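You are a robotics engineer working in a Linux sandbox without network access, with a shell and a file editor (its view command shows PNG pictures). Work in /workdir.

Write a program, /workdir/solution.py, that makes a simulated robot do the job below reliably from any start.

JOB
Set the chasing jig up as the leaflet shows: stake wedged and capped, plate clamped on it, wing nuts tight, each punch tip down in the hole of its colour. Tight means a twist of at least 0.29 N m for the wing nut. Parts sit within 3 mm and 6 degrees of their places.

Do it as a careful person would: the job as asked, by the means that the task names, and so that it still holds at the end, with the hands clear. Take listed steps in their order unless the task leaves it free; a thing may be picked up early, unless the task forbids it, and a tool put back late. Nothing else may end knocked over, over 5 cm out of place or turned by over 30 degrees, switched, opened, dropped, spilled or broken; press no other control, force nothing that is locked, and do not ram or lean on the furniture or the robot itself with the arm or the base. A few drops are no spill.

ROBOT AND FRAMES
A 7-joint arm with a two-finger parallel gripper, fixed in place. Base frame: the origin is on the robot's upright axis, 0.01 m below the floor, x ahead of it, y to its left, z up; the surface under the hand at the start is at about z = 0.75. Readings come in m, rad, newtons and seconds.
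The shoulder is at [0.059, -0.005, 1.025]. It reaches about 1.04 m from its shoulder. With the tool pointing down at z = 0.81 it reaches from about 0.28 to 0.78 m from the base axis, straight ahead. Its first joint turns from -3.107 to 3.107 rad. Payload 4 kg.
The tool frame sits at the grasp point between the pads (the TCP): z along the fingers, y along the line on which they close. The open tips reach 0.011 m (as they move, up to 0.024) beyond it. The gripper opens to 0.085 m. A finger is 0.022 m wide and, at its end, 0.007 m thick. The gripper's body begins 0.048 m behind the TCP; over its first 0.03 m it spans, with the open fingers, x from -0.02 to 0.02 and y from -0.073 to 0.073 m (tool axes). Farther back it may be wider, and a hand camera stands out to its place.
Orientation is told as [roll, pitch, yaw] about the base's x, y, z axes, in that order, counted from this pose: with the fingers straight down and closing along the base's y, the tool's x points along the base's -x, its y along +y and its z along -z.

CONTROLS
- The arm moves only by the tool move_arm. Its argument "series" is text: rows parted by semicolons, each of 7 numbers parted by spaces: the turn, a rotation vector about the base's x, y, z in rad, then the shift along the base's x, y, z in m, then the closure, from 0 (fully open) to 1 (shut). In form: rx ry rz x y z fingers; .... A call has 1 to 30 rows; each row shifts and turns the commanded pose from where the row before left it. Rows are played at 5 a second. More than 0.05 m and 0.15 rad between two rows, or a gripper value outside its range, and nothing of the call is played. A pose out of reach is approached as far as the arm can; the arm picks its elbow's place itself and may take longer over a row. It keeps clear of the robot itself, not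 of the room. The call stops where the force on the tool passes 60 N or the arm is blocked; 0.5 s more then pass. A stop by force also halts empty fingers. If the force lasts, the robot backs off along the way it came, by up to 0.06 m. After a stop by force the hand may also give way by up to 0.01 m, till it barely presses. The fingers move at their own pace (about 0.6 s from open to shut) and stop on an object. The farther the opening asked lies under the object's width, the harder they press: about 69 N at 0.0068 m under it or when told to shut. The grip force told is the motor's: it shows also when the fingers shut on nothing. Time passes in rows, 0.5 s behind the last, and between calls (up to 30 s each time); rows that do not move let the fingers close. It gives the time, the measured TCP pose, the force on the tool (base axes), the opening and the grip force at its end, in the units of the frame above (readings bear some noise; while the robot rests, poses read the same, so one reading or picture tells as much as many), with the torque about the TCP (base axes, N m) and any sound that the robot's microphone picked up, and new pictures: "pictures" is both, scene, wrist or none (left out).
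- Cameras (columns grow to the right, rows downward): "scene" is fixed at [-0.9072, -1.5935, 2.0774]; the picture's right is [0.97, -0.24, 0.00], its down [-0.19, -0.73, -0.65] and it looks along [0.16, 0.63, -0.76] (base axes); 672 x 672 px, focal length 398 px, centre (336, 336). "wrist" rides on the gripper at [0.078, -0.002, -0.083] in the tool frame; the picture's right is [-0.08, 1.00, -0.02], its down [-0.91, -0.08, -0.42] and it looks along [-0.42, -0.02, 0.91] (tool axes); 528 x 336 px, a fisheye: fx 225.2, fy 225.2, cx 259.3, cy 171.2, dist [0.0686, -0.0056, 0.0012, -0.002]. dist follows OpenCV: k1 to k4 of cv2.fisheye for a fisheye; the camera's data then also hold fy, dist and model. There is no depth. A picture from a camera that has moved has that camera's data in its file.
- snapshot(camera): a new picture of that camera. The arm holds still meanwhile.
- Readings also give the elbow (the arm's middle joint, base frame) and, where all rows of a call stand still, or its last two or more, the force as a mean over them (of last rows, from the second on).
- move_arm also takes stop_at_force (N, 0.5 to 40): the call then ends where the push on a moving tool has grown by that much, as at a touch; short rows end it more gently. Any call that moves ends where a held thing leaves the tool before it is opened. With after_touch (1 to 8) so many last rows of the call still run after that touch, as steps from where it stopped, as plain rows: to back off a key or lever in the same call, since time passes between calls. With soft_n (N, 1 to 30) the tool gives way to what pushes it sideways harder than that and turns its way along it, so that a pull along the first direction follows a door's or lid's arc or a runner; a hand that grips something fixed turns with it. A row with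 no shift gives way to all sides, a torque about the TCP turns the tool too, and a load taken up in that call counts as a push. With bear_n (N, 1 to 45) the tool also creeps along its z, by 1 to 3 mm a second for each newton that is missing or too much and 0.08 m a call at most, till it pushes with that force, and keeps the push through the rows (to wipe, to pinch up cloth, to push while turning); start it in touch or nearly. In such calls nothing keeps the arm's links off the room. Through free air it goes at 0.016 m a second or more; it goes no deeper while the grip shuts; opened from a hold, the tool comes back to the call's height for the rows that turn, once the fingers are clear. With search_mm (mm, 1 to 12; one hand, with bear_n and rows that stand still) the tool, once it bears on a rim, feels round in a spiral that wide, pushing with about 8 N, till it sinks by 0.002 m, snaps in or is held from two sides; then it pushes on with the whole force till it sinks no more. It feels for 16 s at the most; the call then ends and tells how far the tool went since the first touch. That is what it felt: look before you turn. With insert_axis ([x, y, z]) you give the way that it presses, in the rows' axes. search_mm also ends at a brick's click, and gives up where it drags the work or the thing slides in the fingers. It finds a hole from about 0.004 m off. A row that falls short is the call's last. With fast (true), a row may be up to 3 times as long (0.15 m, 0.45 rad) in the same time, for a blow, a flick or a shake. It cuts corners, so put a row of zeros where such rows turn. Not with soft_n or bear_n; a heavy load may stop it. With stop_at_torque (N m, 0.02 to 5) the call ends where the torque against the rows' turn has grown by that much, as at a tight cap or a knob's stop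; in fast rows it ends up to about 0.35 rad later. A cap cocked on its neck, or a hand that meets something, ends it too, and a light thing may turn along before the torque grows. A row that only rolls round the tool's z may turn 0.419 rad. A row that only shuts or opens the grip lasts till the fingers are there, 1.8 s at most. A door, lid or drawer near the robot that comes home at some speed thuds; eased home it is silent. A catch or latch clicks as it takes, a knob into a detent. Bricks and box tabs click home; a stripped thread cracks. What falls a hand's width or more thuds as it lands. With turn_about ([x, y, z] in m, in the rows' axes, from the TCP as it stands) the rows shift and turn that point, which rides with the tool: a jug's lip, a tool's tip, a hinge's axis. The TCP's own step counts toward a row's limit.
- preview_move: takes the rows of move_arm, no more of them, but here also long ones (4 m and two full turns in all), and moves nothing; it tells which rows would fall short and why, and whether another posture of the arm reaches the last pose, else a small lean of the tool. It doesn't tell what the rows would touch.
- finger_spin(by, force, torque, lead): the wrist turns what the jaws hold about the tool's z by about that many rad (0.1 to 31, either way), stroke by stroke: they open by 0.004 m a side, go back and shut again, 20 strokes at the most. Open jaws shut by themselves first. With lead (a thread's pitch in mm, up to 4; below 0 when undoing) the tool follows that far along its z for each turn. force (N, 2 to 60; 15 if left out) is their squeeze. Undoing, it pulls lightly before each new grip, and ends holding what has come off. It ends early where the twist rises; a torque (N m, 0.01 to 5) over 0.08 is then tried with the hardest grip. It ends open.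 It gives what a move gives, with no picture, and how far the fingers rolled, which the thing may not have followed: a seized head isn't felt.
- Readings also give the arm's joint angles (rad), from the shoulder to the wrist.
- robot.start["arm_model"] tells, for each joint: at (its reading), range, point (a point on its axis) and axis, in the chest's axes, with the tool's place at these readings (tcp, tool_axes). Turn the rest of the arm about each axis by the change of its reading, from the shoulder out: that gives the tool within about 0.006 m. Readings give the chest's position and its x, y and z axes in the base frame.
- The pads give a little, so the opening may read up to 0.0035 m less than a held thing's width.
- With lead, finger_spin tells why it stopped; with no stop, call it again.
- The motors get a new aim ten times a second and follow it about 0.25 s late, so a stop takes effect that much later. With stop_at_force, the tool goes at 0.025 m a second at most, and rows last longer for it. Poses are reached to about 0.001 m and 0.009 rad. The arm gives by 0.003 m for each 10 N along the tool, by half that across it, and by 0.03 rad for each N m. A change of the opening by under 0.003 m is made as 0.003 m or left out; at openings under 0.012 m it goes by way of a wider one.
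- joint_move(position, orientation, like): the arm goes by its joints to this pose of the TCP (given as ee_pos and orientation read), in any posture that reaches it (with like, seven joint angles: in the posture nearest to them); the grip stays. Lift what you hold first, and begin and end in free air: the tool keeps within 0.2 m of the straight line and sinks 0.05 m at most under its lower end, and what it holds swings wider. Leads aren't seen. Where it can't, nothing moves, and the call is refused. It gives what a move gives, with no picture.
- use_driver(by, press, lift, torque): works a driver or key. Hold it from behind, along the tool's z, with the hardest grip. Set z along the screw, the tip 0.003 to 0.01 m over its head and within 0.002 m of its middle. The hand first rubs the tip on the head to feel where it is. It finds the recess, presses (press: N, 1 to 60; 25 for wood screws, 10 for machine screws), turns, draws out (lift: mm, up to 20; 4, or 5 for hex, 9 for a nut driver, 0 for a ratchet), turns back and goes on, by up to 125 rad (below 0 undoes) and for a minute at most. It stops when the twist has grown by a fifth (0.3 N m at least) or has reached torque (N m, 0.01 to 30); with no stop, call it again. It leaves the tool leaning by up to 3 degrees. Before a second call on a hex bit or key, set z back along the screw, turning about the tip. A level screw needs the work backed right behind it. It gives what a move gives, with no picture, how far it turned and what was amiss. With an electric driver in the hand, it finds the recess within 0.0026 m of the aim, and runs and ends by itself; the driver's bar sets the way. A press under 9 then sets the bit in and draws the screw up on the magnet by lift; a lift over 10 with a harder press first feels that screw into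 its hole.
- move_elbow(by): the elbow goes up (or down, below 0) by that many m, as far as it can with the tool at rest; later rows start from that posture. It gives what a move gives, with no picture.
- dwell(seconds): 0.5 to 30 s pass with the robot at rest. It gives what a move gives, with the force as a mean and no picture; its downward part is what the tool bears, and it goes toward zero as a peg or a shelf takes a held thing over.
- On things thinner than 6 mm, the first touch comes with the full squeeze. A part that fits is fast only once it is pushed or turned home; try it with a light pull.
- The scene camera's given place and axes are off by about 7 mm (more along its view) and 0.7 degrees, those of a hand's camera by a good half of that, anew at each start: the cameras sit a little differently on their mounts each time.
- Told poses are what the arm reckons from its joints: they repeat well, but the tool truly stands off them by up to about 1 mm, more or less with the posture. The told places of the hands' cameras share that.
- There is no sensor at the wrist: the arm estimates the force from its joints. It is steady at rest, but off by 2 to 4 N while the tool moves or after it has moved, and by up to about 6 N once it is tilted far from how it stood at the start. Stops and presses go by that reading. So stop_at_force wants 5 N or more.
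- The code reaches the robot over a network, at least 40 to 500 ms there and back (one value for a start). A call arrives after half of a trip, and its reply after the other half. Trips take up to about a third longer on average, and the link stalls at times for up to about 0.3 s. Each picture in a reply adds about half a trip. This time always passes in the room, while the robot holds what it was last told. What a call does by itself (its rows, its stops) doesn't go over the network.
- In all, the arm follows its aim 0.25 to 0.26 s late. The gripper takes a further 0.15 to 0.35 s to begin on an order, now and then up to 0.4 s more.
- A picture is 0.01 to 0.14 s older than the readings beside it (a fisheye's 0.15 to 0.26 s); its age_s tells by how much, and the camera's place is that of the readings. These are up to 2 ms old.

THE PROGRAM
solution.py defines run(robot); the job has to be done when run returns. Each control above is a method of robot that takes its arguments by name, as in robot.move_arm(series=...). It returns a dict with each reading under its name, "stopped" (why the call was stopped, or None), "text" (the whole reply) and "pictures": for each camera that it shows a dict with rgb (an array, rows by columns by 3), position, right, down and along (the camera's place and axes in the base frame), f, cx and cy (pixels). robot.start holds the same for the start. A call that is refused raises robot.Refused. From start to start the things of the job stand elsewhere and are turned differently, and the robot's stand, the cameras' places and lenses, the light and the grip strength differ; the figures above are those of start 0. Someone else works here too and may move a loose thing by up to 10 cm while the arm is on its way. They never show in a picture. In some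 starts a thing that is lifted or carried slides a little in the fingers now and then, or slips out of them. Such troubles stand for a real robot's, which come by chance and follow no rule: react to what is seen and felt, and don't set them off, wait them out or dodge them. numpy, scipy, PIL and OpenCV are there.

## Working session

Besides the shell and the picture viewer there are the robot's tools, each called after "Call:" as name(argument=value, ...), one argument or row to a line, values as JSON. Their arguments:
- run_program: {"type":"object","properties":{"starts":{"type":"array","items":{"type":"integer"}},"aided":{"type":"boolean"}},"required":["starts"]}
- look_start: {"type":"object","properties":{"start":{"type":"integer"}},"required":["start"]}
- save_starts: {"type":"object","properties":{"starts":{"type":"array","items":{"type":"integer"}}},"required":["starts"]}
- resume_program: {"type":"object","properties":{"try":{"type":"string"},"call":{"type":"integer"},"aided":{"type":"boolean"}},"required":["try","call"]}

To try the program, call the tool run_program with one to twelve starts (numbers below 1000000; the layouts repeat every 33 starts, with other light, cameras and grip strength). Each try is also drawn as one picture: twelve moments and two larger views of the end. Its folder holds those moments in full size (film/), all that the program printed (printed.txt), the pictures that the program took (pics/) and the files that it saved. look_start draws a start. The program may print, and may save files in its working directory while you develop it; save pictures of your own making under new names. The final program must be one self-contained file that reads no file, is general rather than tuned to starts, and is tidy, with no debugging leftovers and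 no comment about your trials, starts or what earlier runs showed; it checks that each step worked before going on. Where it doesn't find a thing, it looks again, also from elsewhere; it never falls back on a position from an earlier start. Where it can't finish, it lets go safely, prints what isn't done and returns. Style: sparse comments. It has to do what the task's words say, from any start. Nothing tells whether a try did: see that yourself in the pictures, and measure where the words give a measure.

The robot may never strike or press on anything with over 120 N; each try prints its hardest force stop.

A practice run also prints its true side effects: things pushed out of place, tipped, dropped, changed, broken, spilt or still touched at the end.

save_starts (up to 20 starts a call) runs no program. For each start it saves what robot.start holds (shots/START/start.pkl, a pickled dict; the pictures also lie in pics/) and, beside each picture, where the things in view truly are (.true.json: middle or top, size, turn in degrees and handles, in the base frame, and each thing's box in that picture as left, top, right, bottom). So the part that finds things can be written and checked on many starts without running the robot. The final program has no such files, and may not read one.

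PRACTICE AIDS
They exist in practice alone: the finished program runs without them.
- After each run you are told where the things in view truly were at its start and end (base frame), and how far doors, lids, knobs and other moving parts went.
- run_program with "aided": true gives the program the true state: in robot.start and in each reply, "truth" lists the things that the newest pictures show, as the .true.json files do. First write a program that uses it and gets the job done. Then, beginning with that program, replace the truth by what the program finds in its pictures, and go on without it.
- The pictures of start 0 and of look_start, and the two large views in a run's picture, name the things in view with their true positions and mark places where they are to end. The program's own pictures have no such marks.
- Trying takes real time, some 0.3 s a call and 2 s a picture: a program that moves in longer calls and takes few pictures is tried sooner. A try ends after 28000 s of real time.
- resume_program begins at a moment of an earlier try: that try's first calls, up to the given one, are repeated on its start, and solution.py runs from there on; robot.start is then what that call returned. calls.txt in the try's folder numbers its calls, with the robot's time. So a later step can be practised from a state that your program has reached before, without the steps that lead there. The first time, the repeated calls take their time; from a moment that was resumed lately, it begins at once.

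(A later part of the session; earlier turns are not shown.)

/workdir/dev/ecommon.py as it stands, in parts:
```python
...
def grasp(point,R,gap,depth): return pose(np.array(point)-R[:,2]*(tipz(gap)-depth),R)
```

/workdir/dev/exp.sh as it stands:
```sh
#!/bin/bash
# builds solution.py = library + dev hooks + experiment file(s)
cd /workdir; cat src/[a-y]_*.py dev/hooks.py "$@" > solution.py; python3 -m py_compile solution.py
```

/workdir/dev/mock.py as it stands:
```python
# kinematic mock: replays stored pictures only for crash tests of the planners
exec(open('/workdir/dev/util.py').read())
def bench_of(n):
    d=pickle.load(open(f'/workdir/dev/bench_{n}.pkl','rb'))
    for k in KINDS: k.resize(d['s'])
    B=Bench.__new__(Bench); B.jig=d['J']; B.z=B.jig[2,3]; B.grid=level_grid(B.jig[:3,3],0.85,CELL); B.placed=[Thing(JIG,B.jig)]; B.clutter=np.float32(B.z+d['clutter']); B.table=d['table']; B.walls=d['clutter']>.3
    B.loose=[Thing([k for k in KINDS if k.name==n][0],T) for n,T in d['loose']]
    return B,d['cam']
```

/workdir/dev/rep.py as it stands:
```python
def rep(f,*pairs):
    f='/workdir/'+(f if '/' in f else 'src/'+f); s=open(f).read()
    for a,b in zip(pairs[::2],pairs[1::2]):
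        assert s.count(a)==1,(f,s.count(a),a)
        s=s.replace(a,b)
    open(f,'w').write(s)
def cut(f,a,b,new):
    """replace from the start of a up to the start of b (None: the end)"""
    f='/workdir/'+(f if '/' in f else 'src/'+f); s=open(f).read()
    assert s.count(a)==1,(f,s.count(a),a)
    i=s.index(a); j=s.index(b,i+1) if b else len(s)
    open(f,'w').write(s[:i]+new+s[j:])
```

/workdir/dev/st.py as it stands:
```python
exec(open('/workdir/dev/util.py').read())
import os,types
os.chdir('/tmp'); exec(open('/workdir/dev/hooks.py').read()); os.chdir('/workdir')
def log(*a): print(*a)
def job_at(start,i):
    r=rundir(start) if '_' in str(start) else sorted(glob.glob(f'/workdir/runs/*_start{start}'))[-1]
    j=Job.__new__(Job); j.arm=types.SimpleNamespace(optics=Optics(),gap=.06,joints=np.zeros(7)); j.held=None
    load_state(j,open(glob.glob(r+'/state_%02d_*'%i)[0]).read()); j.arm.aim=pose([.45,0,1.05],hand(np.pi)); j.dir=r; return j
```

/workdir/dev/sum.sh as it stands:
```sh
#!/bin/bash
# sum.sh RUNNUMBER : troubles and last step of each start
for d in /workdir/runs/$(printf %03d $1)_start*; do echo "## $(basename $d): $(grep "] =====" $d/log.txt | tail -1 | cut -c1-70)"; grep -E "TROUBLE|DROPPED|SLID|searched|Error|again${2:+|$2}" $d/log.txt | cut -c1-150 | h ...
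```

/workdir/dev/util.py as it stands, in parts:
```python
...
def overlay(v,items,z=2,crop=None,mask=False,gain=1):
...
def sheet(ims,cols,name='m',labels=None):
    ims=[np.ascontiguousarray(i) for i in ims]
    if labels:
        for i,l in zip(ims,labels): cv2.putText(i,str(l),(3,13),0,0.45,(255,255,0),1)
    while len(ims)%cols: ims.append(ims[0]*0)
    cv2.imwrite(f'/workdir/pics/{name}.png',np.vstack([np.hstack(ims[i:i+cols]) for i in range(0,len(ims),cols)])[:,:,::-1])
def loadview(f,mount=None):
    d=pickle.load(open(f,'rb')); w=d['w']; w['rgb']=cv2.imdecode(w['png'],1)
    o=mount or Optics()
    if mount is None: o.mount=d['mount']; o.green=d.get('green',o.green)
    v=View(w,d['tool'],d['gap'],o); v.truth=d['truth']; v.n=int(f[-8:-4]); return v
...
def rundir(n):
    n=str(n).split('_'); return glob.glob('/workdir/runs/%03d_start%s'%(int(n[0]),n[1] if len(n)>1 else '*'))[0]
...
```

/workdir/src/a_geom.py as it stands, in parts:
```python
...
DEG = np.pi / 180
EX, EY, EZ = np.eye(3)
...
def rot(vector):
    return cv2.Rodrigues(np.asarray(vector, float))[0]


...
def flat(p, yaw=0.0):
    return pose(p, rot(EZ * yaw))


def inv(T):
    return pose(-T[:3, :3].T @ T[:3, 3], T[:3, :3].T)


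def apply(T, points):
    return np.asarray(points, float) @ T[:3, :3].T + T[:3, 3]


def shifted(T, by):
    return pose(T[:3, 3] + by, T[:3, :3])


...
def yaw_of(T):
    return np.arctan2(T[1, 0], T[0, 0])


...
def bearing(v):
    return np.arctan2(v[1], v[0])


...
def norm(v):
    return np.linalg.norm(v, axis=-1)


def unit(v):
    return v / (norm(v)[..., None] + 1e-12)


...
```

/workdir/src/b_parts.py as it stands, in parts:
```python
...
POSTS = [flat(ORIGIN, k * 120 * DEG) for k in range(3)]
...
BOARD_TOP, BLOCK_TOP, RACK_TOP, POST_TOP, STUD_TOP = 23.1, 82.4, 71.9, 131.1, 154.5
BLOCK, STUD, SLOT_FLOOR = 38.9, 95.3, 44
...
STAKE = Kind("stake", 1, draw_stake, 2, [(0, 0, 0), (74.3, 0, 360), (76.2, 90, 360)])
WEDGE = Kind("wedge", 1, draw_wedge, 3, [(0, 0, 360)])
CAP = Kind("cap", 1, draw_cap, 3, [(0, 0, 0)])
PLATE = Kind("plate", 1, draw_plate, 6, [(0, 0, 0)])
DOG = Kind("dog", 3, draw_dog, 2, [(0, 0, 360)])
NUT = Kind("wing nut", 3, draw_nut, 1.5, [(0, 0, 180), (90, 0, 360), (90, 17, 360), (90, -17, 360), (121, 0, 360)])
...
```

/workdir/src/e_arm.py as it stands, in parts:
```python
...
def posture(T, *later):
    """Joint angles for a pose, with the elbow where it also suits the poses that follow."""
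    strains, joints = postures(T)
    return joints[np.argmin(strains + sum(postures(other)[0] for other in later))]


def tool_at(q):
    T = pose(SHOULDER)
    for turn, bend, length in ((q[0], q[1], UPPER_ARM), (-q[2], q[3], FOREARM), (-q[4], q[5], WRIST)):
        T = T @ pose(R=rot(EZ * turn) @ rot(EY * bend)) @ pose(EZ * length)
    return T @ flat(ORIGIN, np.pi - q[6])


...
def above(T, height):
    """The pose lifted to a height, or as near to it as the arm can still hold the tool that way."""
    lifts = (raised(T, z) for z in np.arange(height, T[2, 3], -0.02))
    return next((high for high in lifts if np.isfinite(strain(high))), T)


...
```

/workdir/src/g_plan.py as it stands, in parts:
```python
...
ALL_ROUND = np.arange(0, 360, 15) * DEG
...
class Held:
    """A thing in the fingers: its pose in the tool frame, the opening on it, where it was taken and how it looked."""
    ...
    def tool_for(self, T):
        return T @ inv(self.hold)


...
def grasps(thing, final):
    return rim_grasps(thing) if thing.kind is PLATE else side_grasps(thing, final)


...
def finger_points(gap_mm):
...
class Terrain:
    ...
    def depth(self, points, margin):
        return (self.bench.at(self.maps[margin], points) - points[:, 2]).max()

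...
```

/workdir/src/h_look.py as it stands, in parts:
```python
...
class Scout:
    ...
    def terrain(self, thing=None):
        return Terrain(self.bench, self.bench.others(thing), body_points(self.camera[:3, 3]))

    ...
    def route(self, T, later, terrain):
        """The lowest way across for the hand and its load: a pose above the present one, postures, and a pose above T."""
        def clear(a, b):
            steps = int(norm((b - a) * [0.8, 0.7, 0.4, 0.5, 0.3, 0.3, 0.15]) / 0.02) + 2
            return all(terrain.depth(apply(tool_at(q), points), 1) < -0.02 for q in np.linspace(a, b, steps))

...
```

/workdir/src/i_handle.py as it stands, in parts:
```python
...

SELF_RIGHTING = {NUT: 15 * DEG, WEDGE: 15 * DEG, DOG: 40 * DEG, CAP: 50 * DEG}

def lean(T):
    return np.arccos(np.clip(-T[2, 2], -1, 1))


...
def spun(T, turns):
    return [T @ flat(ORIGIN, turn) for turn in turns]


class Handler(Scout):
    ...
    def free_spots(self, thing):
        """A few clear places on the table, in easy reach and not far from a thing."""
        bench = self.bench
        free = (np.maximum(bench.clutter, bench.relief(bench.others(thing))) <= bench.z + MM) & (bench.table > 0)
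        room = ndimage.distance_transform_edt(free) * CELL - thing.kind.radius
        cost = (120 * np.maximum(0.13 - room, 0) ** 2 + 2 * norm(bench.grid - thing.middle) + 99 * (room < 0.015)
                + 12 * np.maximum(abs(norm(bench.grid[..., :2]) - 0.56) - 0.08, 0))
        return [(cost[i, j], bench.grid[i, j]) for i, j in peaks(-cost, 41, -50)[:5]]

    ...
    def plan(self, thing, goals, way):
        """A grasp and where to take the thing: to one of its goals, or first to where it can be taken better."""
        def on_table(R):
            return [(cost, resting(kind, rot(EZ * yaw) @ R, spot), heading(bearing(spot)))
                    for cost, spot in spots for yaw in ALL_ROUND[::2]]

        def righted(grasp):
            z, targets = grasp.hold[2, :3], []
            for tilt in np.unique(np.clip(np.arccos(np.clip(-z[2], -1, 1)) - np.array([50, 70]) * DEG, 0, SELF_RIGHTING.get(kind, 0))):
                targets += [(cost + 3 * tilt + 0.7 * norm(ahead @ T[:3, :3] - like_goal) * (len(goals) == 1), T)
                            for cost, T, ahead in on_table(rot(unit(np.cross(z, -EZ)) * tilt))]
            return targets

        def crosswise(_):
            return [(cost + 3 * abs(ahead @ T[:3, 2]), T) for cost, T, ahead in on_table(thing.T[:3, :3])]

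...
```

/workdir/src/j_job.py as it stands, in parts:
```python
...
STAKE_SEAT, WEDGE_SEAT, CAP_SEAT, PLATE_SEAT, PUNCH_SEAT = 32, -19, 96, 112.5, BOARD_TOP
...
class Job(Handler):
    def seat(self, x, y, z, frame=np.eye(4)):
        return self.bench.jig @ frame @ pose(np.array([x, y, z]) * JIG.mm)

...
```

```bash
cd /workdir && cat > /tmp/a.py <<'E'
exec(open('/workdir/dev/mock.py').read())
out=[]
def log(*a): out.append(a)
B,cam=bench_of(19); j=Job.__new__(Job); j.bench=B; j.camera=cam; j.shunned=[]; j.held=None
th=[t for t in B.loose if t.kind is NUT][0]; B.loose=[th]
sp=j.free_spots(th)[0][1]; print(sp)
goals=spun(j.seat(STUD,0,STUD_TOP-3,POSTS[0]),ALL_ROUND)
for rest,_ in NUT.rests[1:]:
    th.T=flat(sp,bearing(sp)+np.pi/2)@rest; out.clear(); th.moves=1
    G=list(grasps(th,False)); print(sorted({(round(lean(g.tool)/DEG*np.sign(-g.tool[:2,2]@th.T[:2,2])),round(float(g.cost),1)) for g in G if g.width>.03 and g.opening-g.width>.01 and g.cost<3.5 and g.tool[:2,2]@th.T[:2,2]<=1e-9}))
    g,T,f=j.plan(th,goals,-EZ); print(out,lean(g.tool)/DEG,lean(T@inv(g.hold))/DEG)
B,cam=bench_of(21); j.bench=B
th=[t for t in B.loose if t.kind is WEDGE][0]; B.loose=[t for t in B.loose if t.kind is not STAKE]
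print(th.middle,B.jig[:3,3],yaw_of(B.jig)/DEG)
for i in range(3):
    out.clear(); print([(round(c,1),s[:2].round(2)) for c,s in j.free_spots(th)])
    g,T,f=j.plan(th,[j.seat(-34,0,45)],B.jig[:3,0]); th.T=T; th.moves+=1; print(out,T[:3,3],yaw_of(T)/DEG,g.cost)
E
python3 /tmp/a.py | sed 's/np.float[0-9]*//g; s/array//g'
```

```text
[ 0.5139 -0.2315  0.7499]
[(0, 0.0), (0, 0.1), (0, 1.0), (0, 1.5), (0, 1.6), (0, 1.7), (0, 1.9), (0, 2.0), (0, 2.1), (0, 2.2), (0, 2.4), (0, 2.5), (0, 2.7), (10, 0.4), (10, 1.3), (10, 1.8), (10, 1.9), (10, 2.0), (10, 2.1), (10, 2.3), (10, 2.5), (10, 2.6), (10, 2.8), (10, 3.0), (20, 0.6), (20, 1.5), (20, 2.0), (20, 2.1), (20, 2.2), (20, 2.3), (20, 2.4), (20, 2.5), (20, 2.6), (20, 2.7), (20, 2.9), (20, 3.0), (20, 3.2), (30, 1.0), (30, 1.8), (30, 2.3), (30, 2.4), (30, 2.5), (30, 2.7), (30, 2.8), (30, 2.9), (30, 3.0), (30, 3.2), (30, 3.3), (30, 3.5), (40, 1.3), (40, 2.0), (40, 2.5), (40, 2.6), (40, 2.7), (40, 2.8), (40, 2.9), (40, 3.0), (40, 3.1), (40, 3.3), (40, 3.4), (50, 1.4), (50, 2.3), (50, 2.8), (50, 2.9), (50, 3.0), (50, 3.2), (50, 3.3), (50, 3.4), (60, 1.7), (60, 2.6), (60, 3.1), (60, 3.2), (60, 3.3), (60, 3.5), (70, 1.9), (70, 2.8), (70, 3.3), (70, 3.4), (70, 3.5)]
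[('plan', 'wing nut', inf), ('  detour', 'righted', (2.12))] 49.99999999994999 40.00000000005001
[(0, 0.6), (0, 0.7), (0, 1.0), (0, 1.5), (0, 1.6), (0, 1.7), (0, 1.9), (0, 2.0), (0, 2.1), (0, 2.4), (0, 2.5), (0, 2.6), (10, 1.3), (10, 1.6), (10, 1.8), (10, 1.9), (10, 2.0), (10, 2.1), (10, 2.2), (10, 2.3), (10, 2.4), (10, 2.6), (10, 2.7), (10, 2.9), (20, 1.5), (20, 2.0), (20, 2.1), (20, 2.2), (20, 2.4), (20, 2.5), (20, 2.6), (20, 2.7), (20, 2.9), (20, 3.0), (20, 3.2), (30, 1.8), (30, 2.3), (30, 2.4), (30, 2.5), (30, 2.7), (30, 2.8), (30, 2.9), (30, 3.2), (30, 3.3), (30, 3.4), (40, 2.0), (40, 2.5), (40, 2.6), (40, 2.7), (40, 2.9), (40, 3.0), (40, 3.1), (40, 3.2), (40, 3.4), (50, 2.3), (50, 2.4), (50, 2.8), (50, 2.9), (50, 3.0), (50, 3.2), (50, 3.3), (50, 3.4), (60, 2.5), (60, 2.6), (60, 3.1), (60, 3.2), (60, 3.3), (60, 3.4), (70, 2.5), (70, 2.8), (70, 3.3), (70, 3.4), (70, 3.5)]
[('plan', 'wing nut', inf), ('  detour', 'righted', (3.01))] 59.99999999993725 30.000000000062737
[(0, 0.6), (0, 0.7), (0, 1.0), (0, 1.5), (0, 1.6), (0, 1.7), (0, 1.9), (0, 2.0), (0, 2.1), (0, 2.4), (0, 2.5), (0, 2.6), (10, 1.3), (10, 1.6), (10, 1.8), (10, 1.9), (10, 2.0), (10, 2.1), (10, 2.2), (10, 2.3), (10, 2.4), (10, 2.6), (10, 2.7), (10, 2.9), (20, 1.5), (20, 2.0), (20, 2.1), (20, 2.2), (20, 2.4), (20, 2.5), (20, 2.6), (20, 2.7), (20, 2.9), (20, 3.0), (20, 3.2), (30, 1.8), (30, 2.3), (30, 2.4), (30, 2.5), (30, 2.7), (30, 2.8), (30, 2.9), (30, 3.2), (30, 3.3), (30, 3.4), (40, 2.0), (40, 2.5), (40, 2.6), (40, 2.7), (40, 2.9), (40, 3.0), (40, 3.1), (40, 3.2), (40, 3.4), (50, 2.3), (50, 2.4), (50, 2.8), (50, 2.9), (50, 3.0), (50, 3.2), (50, 3.3), (50, 3.4), (60, 2.5), (60, 2.6), (60, 3.1), (60, 3.2), (60, 3.3), (60, 3.4), (70, 2.5), (70, 2.8), (70, 3.3), (70, 3.4), (70, 3.5)]
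[('plan', 'wing nut', inf), ('  detour', 'righted', (3.01))] 59.99999999993725 30.000000000062737
[(0, 0.3), (0, 0.4), (0, 1.0), (0, 1.5), (0, 1.6), (0, 1.7), (0, 1.8), (0, 1.9), (0, 2.0), (0, 2.2), (0, 2.3), (0, 2.4), (10, 1.1), (10, 1.3), (10, 1.8), (10, 1.9), (10, 2.0), (10, 2.1), (10, 2.3), (10, 2.5), (10, 2.6), (10, 2.7), (20, 1.5), (20, 2.0), (20, 2.1), (20, 2.2), (20, 2.3), (20, 2.4), (20, 2.5), (20, 2.7), (20, 2.8), (20, 2.9), (30, 1.8), (30, 2.3), (30, 2.4), (30, 2.5), (30, 2.6), (30, 2.7), (30, 2.8), (30, 3.0), (30, 3.1), (30, 3.2), (40, 2.0), (40, 2.5), (40, 2.6), (40, 2.7), (40, 2.8), (40, 2.9), (40, 3.1), (40, 3.2), (40, 3.3), (40, 3.4), (40, 3.5), (50, 2.3), (50, 2.8), (50, 2.9), (50, 3.0), (50, 3.1), (50, 3.2), (50, 3.3), (60, 2.6), (60, 3.1), (60, 3.2), (60, 3.3), (60, 3.4), (70, 2.8), (70, 3.3), (70, 3.4), (70, 3.5)]
[('plan', 'wing nut', inf), ('  detour', 'crosswise', (0.36))] 0.0 0.0
[0.5235 0.6993 0.756 ] [0.4948 0.2569 0.7455] 13.78753358052278
[((2.8), ([0.47, 0.65])), ((4.1), ([ 0.65, -0.26])), ((4.6), ([ 0.8 , -0.07]))]
[('plan', 'wedge', inf), ('  detour', 'righted', (6.08))] [0.4668 0.6509 0.7455] -59.99999999999999 1.0471975511965976
[((2.7), ([0.47, 0.65])), ((4.0), ([ 0.65, -0.26])), ((4.5), ([ 0.8 , -0.07]))]
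[('plan', 'wedge', (3.97))] [0.4587 0.2481 0.7946] 13.78753358052278 0.8853981633974483
[((3.3), ([ 0.65, -0.26])), ((3.5), ([0.47, 0.65])), ((3.9), ([ 0.8 , -0.07]))]
[('plan', 'wedge', (0.53))] [0.4587 0.2481 0.7946] 13.78753358052278 0.1
```

```bash
cd /workdir && cat > /tmp/ed.py <<'E'
exec(open('/workdir/dev/rep.py').read())
rep('i_handle.py','SELF_RIGHTING = {NUT: 15 * DEG, WEDGE: 15 * DEG, DOG: 40 * DEG, CAP: 50 * DEG}',
'''# Tilts from which a wing nut that is let go drops onto its foot, with their costs.
NUT_TILTS = [(0, 0), (15 * DEG, 0.8), (24 * DEG, 2)]''',
'2 * norm(bench.grid - thing.middle)','1.2 * norm(bench.grid - thing.middle)','+ 12 * np.maximum(abs','+ 16 * np.maximum(abs')
cut('i_handle.py','        def righted(','        def crosswise','''        def righted(grasp):
            axis = unit(np.cross(grasp.hold[2, :3], -EZ))
            return [(cost + extra + 0.7 * norm(ahead @ T[:3, :3] - like_goal) * (len(goals) == 1), T)
                    for tilt, extra in (NUT_TILTS if kind is NUT else [(0, 0)]) for cost, T, ahead in on_table(rot(axis * tilt))]

''')
E
python3 /tmp/ed.py; python3 /tmp/a.py | sed 's/np.float[0-9]*//g; s/array//g' | grep plan; (python3 dev/plantest.py 2 7 13 19 > /tmp/o0 2>&1 & python3 dev/plantest.py 16 21 24 > /tmp/o1 2>&1; wait); cat /tmp/o0 /tmp/o1 | cut -c1-220; dev/exp.sh
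```

```text
[('plan', 'wing nut', inf), ('  detour', 'righted', (2.12))] 49.99999999994999 40.00000000005001
[('plan', 'wing nut', inf), ('  detour', 'righted', (3.0))] 59.99999999993725 30.000000000062737
[('plan', 'wing nut', inf), ('  detour', 'righted', (3.0))] 59.99999999993725 30.000000000062737
[('plan', 'wing nut', inf), ('  detour', 'righted', (5.19))] 59.999999999939995 46.243798307149994
[('plan', 'wedge', inf), ('  detour', 'righted', (6.66))] [0.4668 0.6509 0.7455] -59.99999999999999 1.0471975511965976
[('plan', 'wedge', (3.97))] [0.4587 0.2481 0.7946] 13.78753358052278 0.8853981633974483
[('plan', 'wedge', (0.53))] [0.4587 0.2481 0.7946] 13.78753358052278 0.1
2 11 s: pla 3.6/48, win R3.5/20>55 0.0/0, win R5.2/20>46 0.0/0, win R3.2/20>55 0.0/0
7 11 s: pla 4.3/48, dog R3.1/0>0 0.2/0, win C1.4/0>0 R2.1/40>50 0.0/0, win R3.4/30>45 0.1/0, win R3.1/20>55 0.0/0
13 10 s: pla 3.5/48, win C3.5/0>0 R3.0/20>55 0.0/0, win R3.7/40>50 0.0/0, win R2.7/40>35 0.0/0
19 16 s: pla 3.5/48, dog R1.7/0>0 0.3/0, win C1.9/0>0 R7.5/40>57 0.0/0, win R2.8/20>55 0.0/0, win R7.2/10>56 0.0/0
16 18 s: wed R6.0/19>10 0.3/0, pla 4.5/48, win C3.6/0>0 R2.7/40>50 0.0/0, win C1.4/0>0 R2.6/40>50 0.0/0, win R6.9/40>57 0.0/0
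21 9 s: wed R6.7/40>40 R6.3/16>0 0.5/0, pla 3.6/48, win R7.4/10>56 0.0/0, win R6.1/10>56 0.0/0, win R3.1/30>45 0.0/0
24 14 s: wed R4.0/20>20 0.3/0, pla 4.5/48, dog R2.7/0>0 0.2/0, win C2.7/0>0 R3.8/40>50 0.0/0, win R2.1/40>50 0.0/0, win R2.5/20>55 0.0/0
```

Call:
run_program(
  starts=[5,49],
  aided=true,
)

```text
start 5: the program ran to its end; ended at 746 s after 363 calls; force stops 0; side effects: none; picture: runs/030_start5/film.png
truly, at the start (base frame, m): round steel stake middle [0.671, 0.032, 0.787], turned -174.0 degrees; pale wedge middle [0.545, 0.389, 0.758], turned 12.0 degrees; leather cap middle [0.474, 0.321, 0.757], turned 59.0 degrees; fish scale plate middle [0.685, 0.311, 0.757], turned 123.0 degrees; clamp dog middle [0.352, -0.507, 0.752], turned -13.0 degrees; clamp dog middle [0.239, -0.485, 0.752], turned -17.0 degrees; clamp dog middle [0.554, -0.373, 0.752], turned 75.0 degrees; red banded punch middle [0.423, -0.325, 0.803], turned 160.0 degrees; yellow banded punch middle [0.416, -0.37, 0.803], turned -105.0 degrees; green banded punch middle [0.409, -0.414, 0.803], turned 89.0 degrees; blue banded punch middle [0.431, -0.281, 0.803], turned 100.0 degrees; wing nut middle [0.179, -0.401, 0.756], turned 170.0 degrees; wing nut middle [0.35, -0.246, 0.756], turned -91.0 degrees; wing nut middle [0.312, -0.317, 0.756], turned 52.0 degrees; stake keeper middle [0.569, 0.13, 0.768], turned -78.0 degrees; leaflet middle [0.795, -0.135, 0.89], turned -105.0 degrees
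truly, at the end (base frame, m): pale wedge middle [0.429, -0.036, 0.804], turned -104.0 degrees; fish scale plate middle [0.447, -0.042, 0.875], turned 49.0 degrees; clamp dog middle [0.421, 0.054, 0.89], turned 106.0 degrees; clamp dog middle [0.378, -0.112, 0.89], turned -134.0 degrees; clamp dog middle [0.543, -0.065, 0.89], turned -14.0 degrees; red banded punch middle [0.423, -0.325, 0.803], turned 160.0 degrees; yellow banded punch middle [0.416, -0.37, 0.803], turned -105.0 degrees; green banded punch middle [0.409, -0.414, 0.803], turned 89.0 degrees; blue banded punch middle [0.431, -0.281, 0.803], turned 100.0 degrees; wing nut middle [0.348, -0.239, 0.755], turned -109.0 degrees; wing nut middle [0.312, -0.317, 0.756], turned 52.0 degrees; punch stand middle [0.42, -0.348, 0.774], turned -99.0 degrees; stake keeper middle [0.569, 0.13, 0.768], turned -78.0 degrees
Stopped because the wing nut can't be taken where it lies. Not done: start wing nut 1, tighten wing nut 1, start wing nut 2, tighten wing nut 2, start wing nut 3, tighten wing nut 3, rack punch 1, rack punch 2, rack punch 3, rack punch 4.

start 49: the program ran to its end; ended at 1550 s after 824 calls; force stops 0; side effects: none; picture: runs/030_start49/film.png
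truly, at the start (base frame, m): round steel stake middle [0.062, 0.733, 0.788], turned -62.0 degrees; pale wedge middle [0.399, 0.723, 0.758], turned -140.0 degrees; leather cap middle [0.276, 0.728, 0.757], turned 174.0 degrees; fish scale plate middle [0.164, 0.541, 0.757], turned -51.0 degrees; clamp dog middle [0.456, 0.107, 0.753], turned 80.0 degrees; clamp dog middle [0.302, 0.184, 0.753], turned 102.0 degrees; clamp dog middle [0.267, 0.276, 0.753], turned 133.0 degrees; red banded punch middle [0.622, -0.022, 0.806], turned 4.0 degrees; yellow banded punch middle [0.564, 0.106, 0.806], turned -122.0 degrees; green banded punch middle [0.584, 0.063, 0.806], turned -118.0 degrees; blue banded punch middle [0.603, 0.02, 0.806], turned 31.0 degrees; wing nut middle [0.349, 0.148, 0.756], turned 163.0 degrees; wing nut middle [0.525, 0.176, 0.756], turned -179.0 degrees; punch stand middle [0.593, 0.042, 0.775], turned -66.0 degrees; leaflet middle [0.71, 0.54, 0.872], turned -51.0 degrees
truly, at the end (base frame, m): pale wedge middle [0.384, 0.356, 0.807], turned -58.0 degrees; fish scale plate middle [0.401, 0.367, 0.88], turned -82.0 degrees; clamp dog middle [0.405, 0.265, 0.896], turned -88.0 degrees; clamp dog middle [0.31, 0.415, 0.896], turned 152.0 degrees; clamp dog middle [0.487, 0.422, 0.896], turned 33.0 degrees; red banded punch middle [0.448, 0.19, 0.825], turned 8.0 degrees; yellow banded punch middle [0.488, 0.217, 0.825], turned -151.0 degrees; green banded punch middle [0.53, 0.244, 0.825], turned -145.0 degrees; blue banded punch middle [0.571, 0.271, 0.825], turned 170.0 degrees; wing nut middle [0.406, 0.263, 0.912], turned 73.0 degrees; wing nut middle [0.309, 0.415, 0.912], turned 102.0 degrees; wing nut middle [0.489, 0.423, 0.912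], turned 86.0 degrees; stake keeper middle [0.354, 0.615, 0.769], turned -36.0 degrees
The chasing jig is set up.
```

```bash
cd /workdir && dev/sum.sh 30 "REFUSED|no way|END|touch" 30; grep -A24 "===== 2 " runs/030_start5/log.txt | cut -c1-140;  grep -A36 "===== 11 " runs/030_start5/log.txt | cut -c1-140; grep -E "\] (punch|hover punch|confirm punch)" runs/030_start49/log.txt | cut -c1-100
```

```text
## 030_start49: [821] ===== end t 1544.5
[151] no way False None
[151] TROUBLE the way was not free
[169] no way False None
[169] TROUBLE the way was not free
[305] TROUBLE the wing nut was not gripped
[340] touch -1.2 [ 2.8  2.6 -0.4]
[347] REFUSED, then True [-0.77  1.03 -0.3   1.65 -0.66  1.2   2.56] [-0.38  0.65 -0.    1.95 -0.76  0.8  -0.82]
[478] touch -1.6 [-1.3  2.3  1.4]
[676] TROUBLE the wing nut is not tight
[681] TROUBLE the fingers did not get round the wing nut
[824] END stake | err [ 0.1 -0.2 -1.3] yaw 0.5 tilt 0 
[824] END wedge | err [-0.4 -0.4 -1.7] yaw 0.5 tilt 1 
[824] END cap | err [ 0.1 -1.2 -0.4] yaw 6.5 tilt 0 
[824] END plate | err [ 0.2  0.3 -0.3] yaw 24.5 tilt 0 
[824] END dog | err [ 0.7 -0.2 -0.6] yaw -0.5 tilt 0 
[824] END dog | err [ 0.2 -0.8 -0.6] yaw 0.5 tilt 0 
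[824] END dog | err [ 0.6 -0.7 -0.6] yaw 0.5 tilt 0 
[824] END wing nut | err [ 0.1 -0.4  0.6] yaw 0.2 tilt 0 
[824] END wing nut | err [-0.1 -0.1  0.4] yaw -0.5 tilt 0 
[824] END wing nut | err [-0.4 -0.2 -0. ] yaw 0.1 tilt 0 
[824] END punch | err [-0.7  1.2 -1.5] yaw 24.5 tilt 0 red
[824] END punch | err [ 0.5  0.4 -1.5] yaw -26.5 tilt 0 yel
[824] END punch | err [-0.3 -0.4 -1.5] yaw -32.5 tilt 0 gre
[824] END punch | err [-0.  -1.2 -1.5] yaw -2.5 tilt 0 blu
## 030_start5: [360] ===== end t 741.3
[80]    SLID | err [-1.6 -0.  -0.8] yaw -0.5 tilt 4 
[112]    SLID | err [-0.4 -1.6 -1.2] yaw 32.7 tilt 1 
[128] no way False None
[128] TROUBLE the way was not free
[145] no way False None
[145] TROUBLE the way was not free
[204] TROUBLE the dog is not where it was
[292] TROUBLE the wing nut was not gripped
[299] TROUBLE the wing nut can't be taken where it lies
[307] TROUBLE the wing nut can't be taken where it lies
[315] TROUBLE the wing nut can't be taken where it lies
[323] TROUBLE the wing nut can't be taken where it lies
[331] TROUBLE the wing nut can't be taken where it lies
[338] TROUBLE the wing nut can't be taken where it lies
[344] TROUBLE the wing nut can't be taken where it lies
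[351] TROUBLE the wing nut can't be taken where it lies
[359] TROUBLE the wing nut can't be taken where it lies
[363] END stake | err [ 0.1 -0.8 -1.2] yaw -0.4 tilt 0 
[363] END wedge | err [-1.3 -0.8 -1. ] yaw -0.4 tilt 0 
[363] END cap | err [ 0.1 -1.8  0.2] yaw 32.6 tilt 0 
[363] END plate | err [ 1.  -0.4 -0.3] yaw 26.6 tilt 0 
[363] END dog | err [-0.1 -1.3 -0.2] yaw -0.4 tilt 0 
[363] END dog | err [-0.6 -0.6 -0.2] yaw -0.4 tilt 0 
[363] END dog | err [-0.1 -0.5 -0.2] yaw -0.4 tilt 0 
[34] ===== 2 set the stake t 77.2 cpu 35
[37] locate stake 0.04 1.31 rest 0/0 39 | err [ 0.5 -1.  -1.9] yaw -7.2 tilt 0 
[43]   slant rest 0/0 | err [ 0.7 -0.3 -1.8] yaw 1.0 tilt 0 
[43] plan stake 0.07
[48] hover stake 0.91 [ 0.2 -0.4 -0. ] | err [ 0.9 -0.7 -1.8] yaw -1.9 tilt 0 
[51] gripped stake -0.5 69.3 lean 0
[52] ref [-0.5  0.  -0. ] | err [ 1.3 -0.7 -1.9] yaw 0.6 tilt 0 
[57] reseat stake 1.57 1.56 [-0.2 -0.3 -0.3] [ 0.   0.4 -0. ] | err [-0.5 -1.4 -1.6] yaw 0.6 tilt 0  gap 0.0
[57] jig shift [-0.  -0.3  0. ] 0.79
[60] pressed 0.2 [-0.6 -0.6  0.2] [-0.7  1.1  1.3]
[63] confirm stake 0.74 [-0.8 -0.5 -0. ] | err [ 0.1  0.2 -1.2] yaw 0.6 tilt 0 
[63] ===== 3 feed the wedge t 155.2 cpu 37
[66] locate wedge 0.04 1.21 rest 0/0 10 | err [ 0.3 -1.  -1.3] yaw -0.3 tilt 0 
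[68]   slant rest 0/0 | err [ 0.4 -0.6 -1.2] yaw -0.3 tilt 0 
[68] plan wedge 0.83
[71] hover wedge 1.22 [ 0.3 -1.3  0. ] | err [ 0.7 -2.  -1.2] yaw -0.3 tilt 0 
[73] gripped wedge 0.3 69.3 lean 0
[74] ref [-0.1 -0.1 -0. ] | err [ 0.5 -1.6 -1. ] yaw -0.4 tilt 0 
[80] reseat wedge 1.41 1.82 [-0.4 -0.2 -4.3] [ 0.  -4.5  0.1] | err [-1.2  0.2  3.5] yaw -0.4 tilt 4  gap -0.5
[80]    SLID | err [-1.6 -0.  -0.8] yaw -0.5 tilt 4 
[80] jig shift [ 0.1 -0.1 -0. ] 0.74
[83] pressed -0.9 [ 0.9 -0.1 -0.4] [-1.8  0.5  0.2]
[85] ===== 4 drive the wedge t 205.1 cpu 38
[91] pushed wedge -1.1 [-1.4 -0.4  0. ] lean 0
[95] confirm wedge 0.8 [1.5 0.2 0. ] | err [-1.3 -0.8 -1. ] yaw -0.4 tilt 0 
[275] ===== 11 start wing nut 1 t 572.6 cpu 46
[279] locate wing nut 0.04 0.85 rest 90/0 8 | err [-0.1 -0.9 -1.7] yaw -1.1 tilt 90 
[281]   slant rest 90/0 | err [-0.6 -0.8 -1.7] yaw -0.8 tilt 90 
[281] plan wing nut inf
[281]   detour righted 8.91
[287] hover wing nut 0.88 [1.  0.1 0. ] | err [ 0.4 -0.7 -1.7] yaw -1.6 tilt 90 
[290] gripped wing nut -11.8 0.1 lean 70
[292] TROUBLE the wing nut was not gripped
[295] locate wing nut 0.04 0.84 rest 90/17 8 | err [ 0.2 -0.4 -0.6] yaw 0.5 tilt 90 
[299]   slant rest 90/17 | err [ 0.1 -0.4 -0.6] yaw 0.5 tilt 90 
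[299] plan wing nut inf
[299] TROUBLE the wing nut can't be taken where it lies
[303] locate wing nut 0.04 0.86 rest 90/17 8 | err [ 0.1 -0.9 -0.6] yaw 0.0 tilt 90 
[307]   slant rest 90/17 | err [-0.2 -0.8 -0.6] yaw -0.2 tilt 90 
[307] plan wing nut inf
[307] TROUBLE the wing nut can't be taken where it lies
[311] locate wing nut 0.04 0.87 rest 90/17 8 | err [ 0.1 -0.8 -0.6] yaw -0.5 tilt 90 
[315]   slant rest 90/17 | err [-0.1 -0.7 -0.6] yaw -0.4 tilt 90 
[315] plan wing nut inf
[315] TROUBLE the wing nut can't be taken where it lies
[319] locate wing nut 0.04 0.85 rest 90/17 8 | err [ 0.2 -0.7 -0.6] yaw 0.4 tilt 90 
[323]   slant rest 90/17 | err [ 0.1 -0.6 -0.6] yaw 0.8 tilt 90 
[323] plan wing nut inf
[323] TROUBLE the wing nut can't be taken where it lies
[327] locate wing nut 0.04 0.87 rest 90/17 8 | err [-0.  -0.8 -0.6] yaw 0.5 tilt 90 
[331]   slant rest 90/17 | err [-0.2 -0.7 -0.6] yaw 0.0 tilt 90 
[331] plan wing nut inf
[331] TROUBLE the wing nut can't be taken where it lies
[335] locate wing nut 0.04 0.88 rest 90/17 8 | err [ 0.3 -0.8 -0.6] yaw 0.7 tilt 90 
[338]   slant rest 90/17 | err [-0.  -0.8 -0.6] yaw 0.0 tilt 90 
[338] plan wing nut inf
[338] TROUBLE the wing nut can't be taken where it lies
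[341] locate wing nut 0.04 0.88 rest 90/17 8 | err [ 0.4 -0.8 -0.6] yaw 0.4 tilt 90 
[344]   slant rest 90/16 | err [ 0.  -0.9 -0.6] yaw -0.2 tilt 90 
[344] plan wing nut inf
[344] TROUBLE the wing nut can't be taken where it lies
[347] locate wing nut 0.04 0.88 rest 90/17 8 | err [-0.  -0.8 -0.6] yaw -0.1 tilt 90 
[733] punch 1.05 0 | err [-0.5 -0.6 -1.2] yaw 23.7 tilt 0 red
[737] hover punch 0.87 [ 0.6  0.7 -0. ] | err [ 0.1  0.1 -1.2] yaw 24.4 tilt 0 red
[752] confirm punch 0.6 [ 0.6 -0.2 -0. ] | err [-0.7  1.2 -1.5] yaw 24.5 tilt 0 red
[756] punch 0.9 1 | err [ 0.7  0.1 -1.2] yaw -26.7 tilt 0 yel
[760] hover punch 0.95 [-0.1 -0.1  0. ] | err [ 0.7  0.  -1.2] yaw -30.0 tilt 0 yel
[775] confirm punch 0.72 [-0.1  0.4  0. ] | err [ 0.5  0.4 -1.5] yaw -26.5 tilt 0 yel
[779] punch 1.04 2 | err [ 1.6 -0.1 -1.2] yaw -33.1 tilt 0 gre
[783] hover punch 0.89 [-0.6  0.5  0. ] | err [ 1.   0.4 -1.2] yaw -28.6 tilt 0 gre
[798] confirm punch 0.72 [1.2 0.4 0. ] | err [-0.3 -0.4 -1.5] yaw -32.5 tilt 0 gre
[802] punch 1.0 3 | err [ 0.3  0.8 -1.2] yaw -2.1 tilt 0 blu
[806] hover punch 0.93 [-0.7  0.   0. ] | err [-0.4  0.8 -1.2] yaw -2.5 tilt 0 blu
[820] confirm punch 0.91 [-0.3  0.9  0. ] | err [-0.  -1.2 -1.5] yaw -2.5 tilt 0 blu
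```

View /workdir/runs/030_start49/film.png

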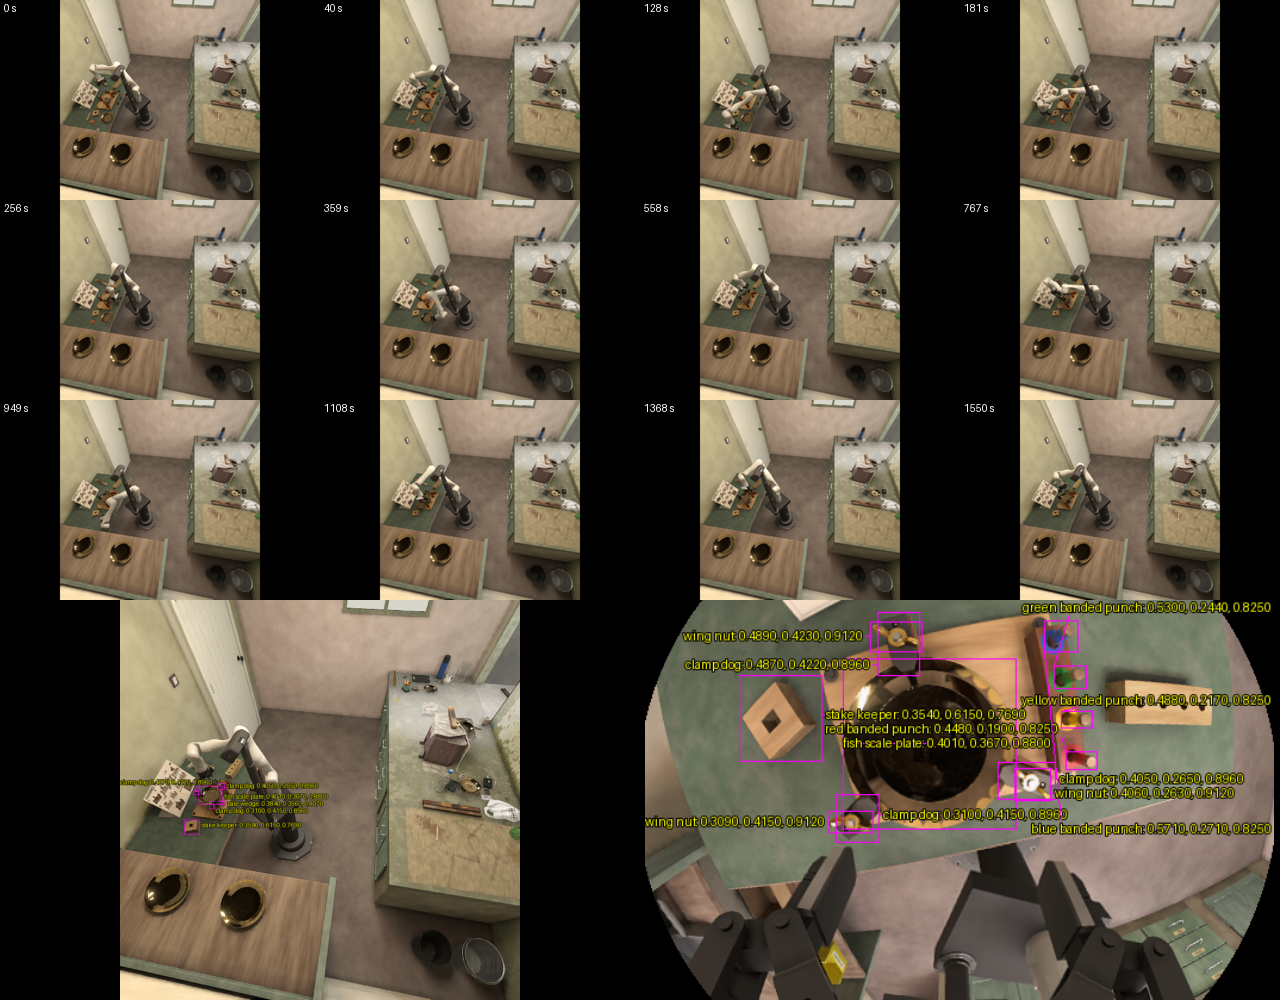

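```bash
cd /workdir && awk -F'[][]' '($2>=290 && $2<=312)||($2>=660&&$2<=700)' runs/030_start49/log.txt | cut -c1-150; cat > /tmp/a.py <<'E'
exec(open('/workdir/dev/st.py').read())
ims=[];L=[]
for r,n in (('30_5',279),('30_5',287),('30_5',299),('30_49',300)):
    v=loadview(rundir(r)+'/v%04d.pkl'%n)
    ims.append(overlay(v,[],1,gain=1.2)); L.append(n)
sheet(ims,2,labels=L)
for r in ('30_5','30_49'):
    j=job_at(r,6); j.shunned=[]
    p=[t for t in j.bench.loose if t.kind is PLATE][0]; goals=spun(j.seat(0,0,PLATE_SEAT),ALL_ROUND)
    g,T,f=j.plan(p,goals,-EZ); j.held=Held(p,g.hold,.004,g.tool); j.arm.aim=shifted(g.tool,EZ*.015); j.arm.gap=.004
    H=j.held.tool_for(shifted(T,EZ*.05)); ter=j.terrain(p)
    print(g.tool[:3,3],g.tool[:3,2],H[:3,3],H[:3,2],j.route(H,[j.held.tool_for(T)],ter)[0] is not None)
    pts=[finger_points(4),ter.body,apply(g.hold,PLATE.hull)]
    for h in (.2,.26,.32,.38):
        A,B=above(j.arm.aim,j.bench.z+h),above(H,j.bench.z+h); a,b=posture(A,j.arm.aim),posture(B,H)
        print(h,A[2,3]-j.bench.z,B[2,3]-j.bench.z,a.round(1),b.round(1),[[int(1000*max(ter.depth(apply(tool_at(q),P),1) for P in pts)) for q in np.linspace(a,b,10)]])
E
python3 /tmp/a.py
```

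```text
[290] confirm dog 0.94 [-0.6  0.7  0. ] | err [ 0.6 -0.7 -0.6] yaw 0.5 tilt 0 
[290] ===== 11 start wing nut 1 t 568.2 cpu 46
[294] locate wing nut 0.04 1.03 rest 90/0 8 | err [-0.2 -1.4 -1.1] yaw 0.7 tilt 90 
[298]   slant rest 90/0 | err [-1.1 -1.2 -1.1] yaw -0.4 tilt 90 
[298] plan wing nut inf
[298]   detour crosswise 3.61
[303] hover wing nut 0.87 [ 0.3 -0.9 -0. ] | err [-0.8 -2.1 -1.1] yaw -0.9 tilt 90 
[305] TROUBLE the wing nut was not gripped
[308] locate wing nut 0.04 1.03 rest 90/-17 8 | err [-0.4 -1.2 -1.1] yaw 0.4 tilt 90 
[312]   slant rest 90/0 | err [-0.2 -0.9 -1.1] yaw 0.4 tilt 90 
[312] plan wing nut inf
[312]   detour crosswise 3.84
[673] twists [0, 0, 0.19, 0.22, 0.23, 0.29, 0.27, 0.22, 0.2, 0.3, 0.23, 0.19, 0.16, 0.1, 0.09, 0.09, 0.12, 0.1, 0.09, 0.06]
[676] on stud 0.56 [ 0.1 -0.   3.4] | err [-0.3 -0.3 -1.1] yaw -0.3 tilt 0 
[676] TROUBLE the wing nut is not tight
[681] on stud 0.62 [ 0.  -0.   3.9] | err [-0.3 -0.3 -0.5] yaw -0.5 tilt 0 
[681] TROUBLE the fingers did not get round the wing nut
[683] on stud 0.58 [ 0.  -0.   4.3] | err [-0.4 -0.3 -0.1] yaw -0.5 tilt 0 
[687] stroke 1.6 True 0.1 16.8 [ 1.405 -1.   ]
[691] stroke 3.1 True 0.13 16.8 [ 1.403 -0.998]
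[696] stroke 3.1 True 0.12 16.8 [ 1.405 -1.   ]Traceback (most recent call last):
  File "/tmp/a.py", line 4, in <module>
    v=loadview(rundir(r)+'/v%04d.pkl'%n)
  File "<string>", line 33, in loadview
FileNotFoundError: [Errno 2] No such file or directory: '/workdir/runs/030_start49/v0300.pkl'
```

View /workdir/pics/m.png

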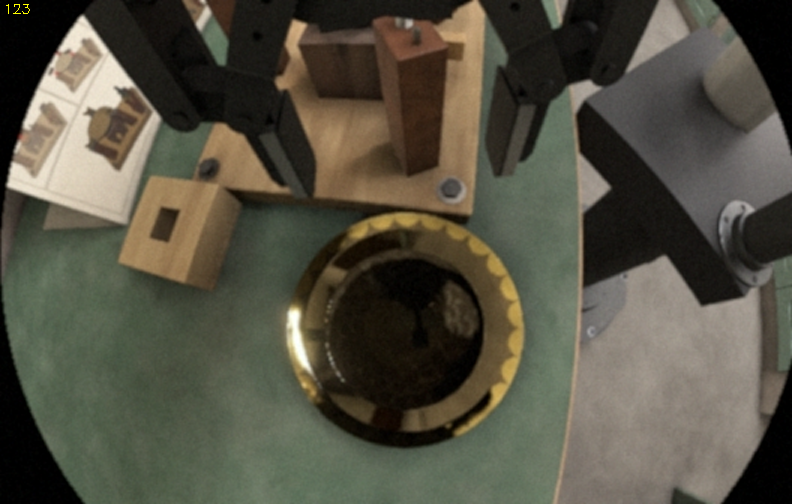

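```bash
cd /workdir && wc -l src/*.py && cat dev/exp.sh dev/final.sh dev/res.sh dev/sum.sh && ls runs | tail -5
```

```text
  195 src/a_geom.py
  147 src/b_parts.py
  216 src/c_pictures.py
  107 src/d_see.py
  182 src/e_arm.py
  149 src/f_bench.py
  157 src/g_plan.py
  176 src/h_look.py
  224 src/i_handle.py
  245 src/j_job.py
 1798 total
#!/bin/bash
# builds solution.py = library + dev hooks + experiment file(s)
cd /workdir; cat src/[a-y]_*.py dev/hooks.py "$@" > solution.py; python3 -m py_compile solution.py
#!/bin/bash
# builds the clean solution.py
cd /workdir; cat src/[a-y]_*.py | grep -v '#D$' > solution.py; python3 -m py_compile solution.py; wc -l solution.py
#!/bin/bash
# res.sh RUNDIR STEP [extra files] : builds solution.py that resumes from the saved state
cd /workdir; f=$(ls runs/$1/state_$2_*.bin | head -1); echo "STATE='$(cat $f)'" > /tmp/state.py; shift; shift
dev/exp.sh /tmp/state.py "$@"; echo $f
#!/bin/bash
# sum.sh RUNNUMBER : troubles and last step of each start
for d in /workdir/runs/$(printf %03d $1)_start*; do echo "## $(basename $d): $(grep "] =====" $d/log.txt | tail -1 | cut -c1-70)"; grep -E "TROUBLE|DROPPED|SLID|searched|Error|again${2:+|$2}" $d/log.txt | cut -c1-150 | head -${3:-14}; done
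029_start3
029_start5
029_start7
030_start49
030_start5
```

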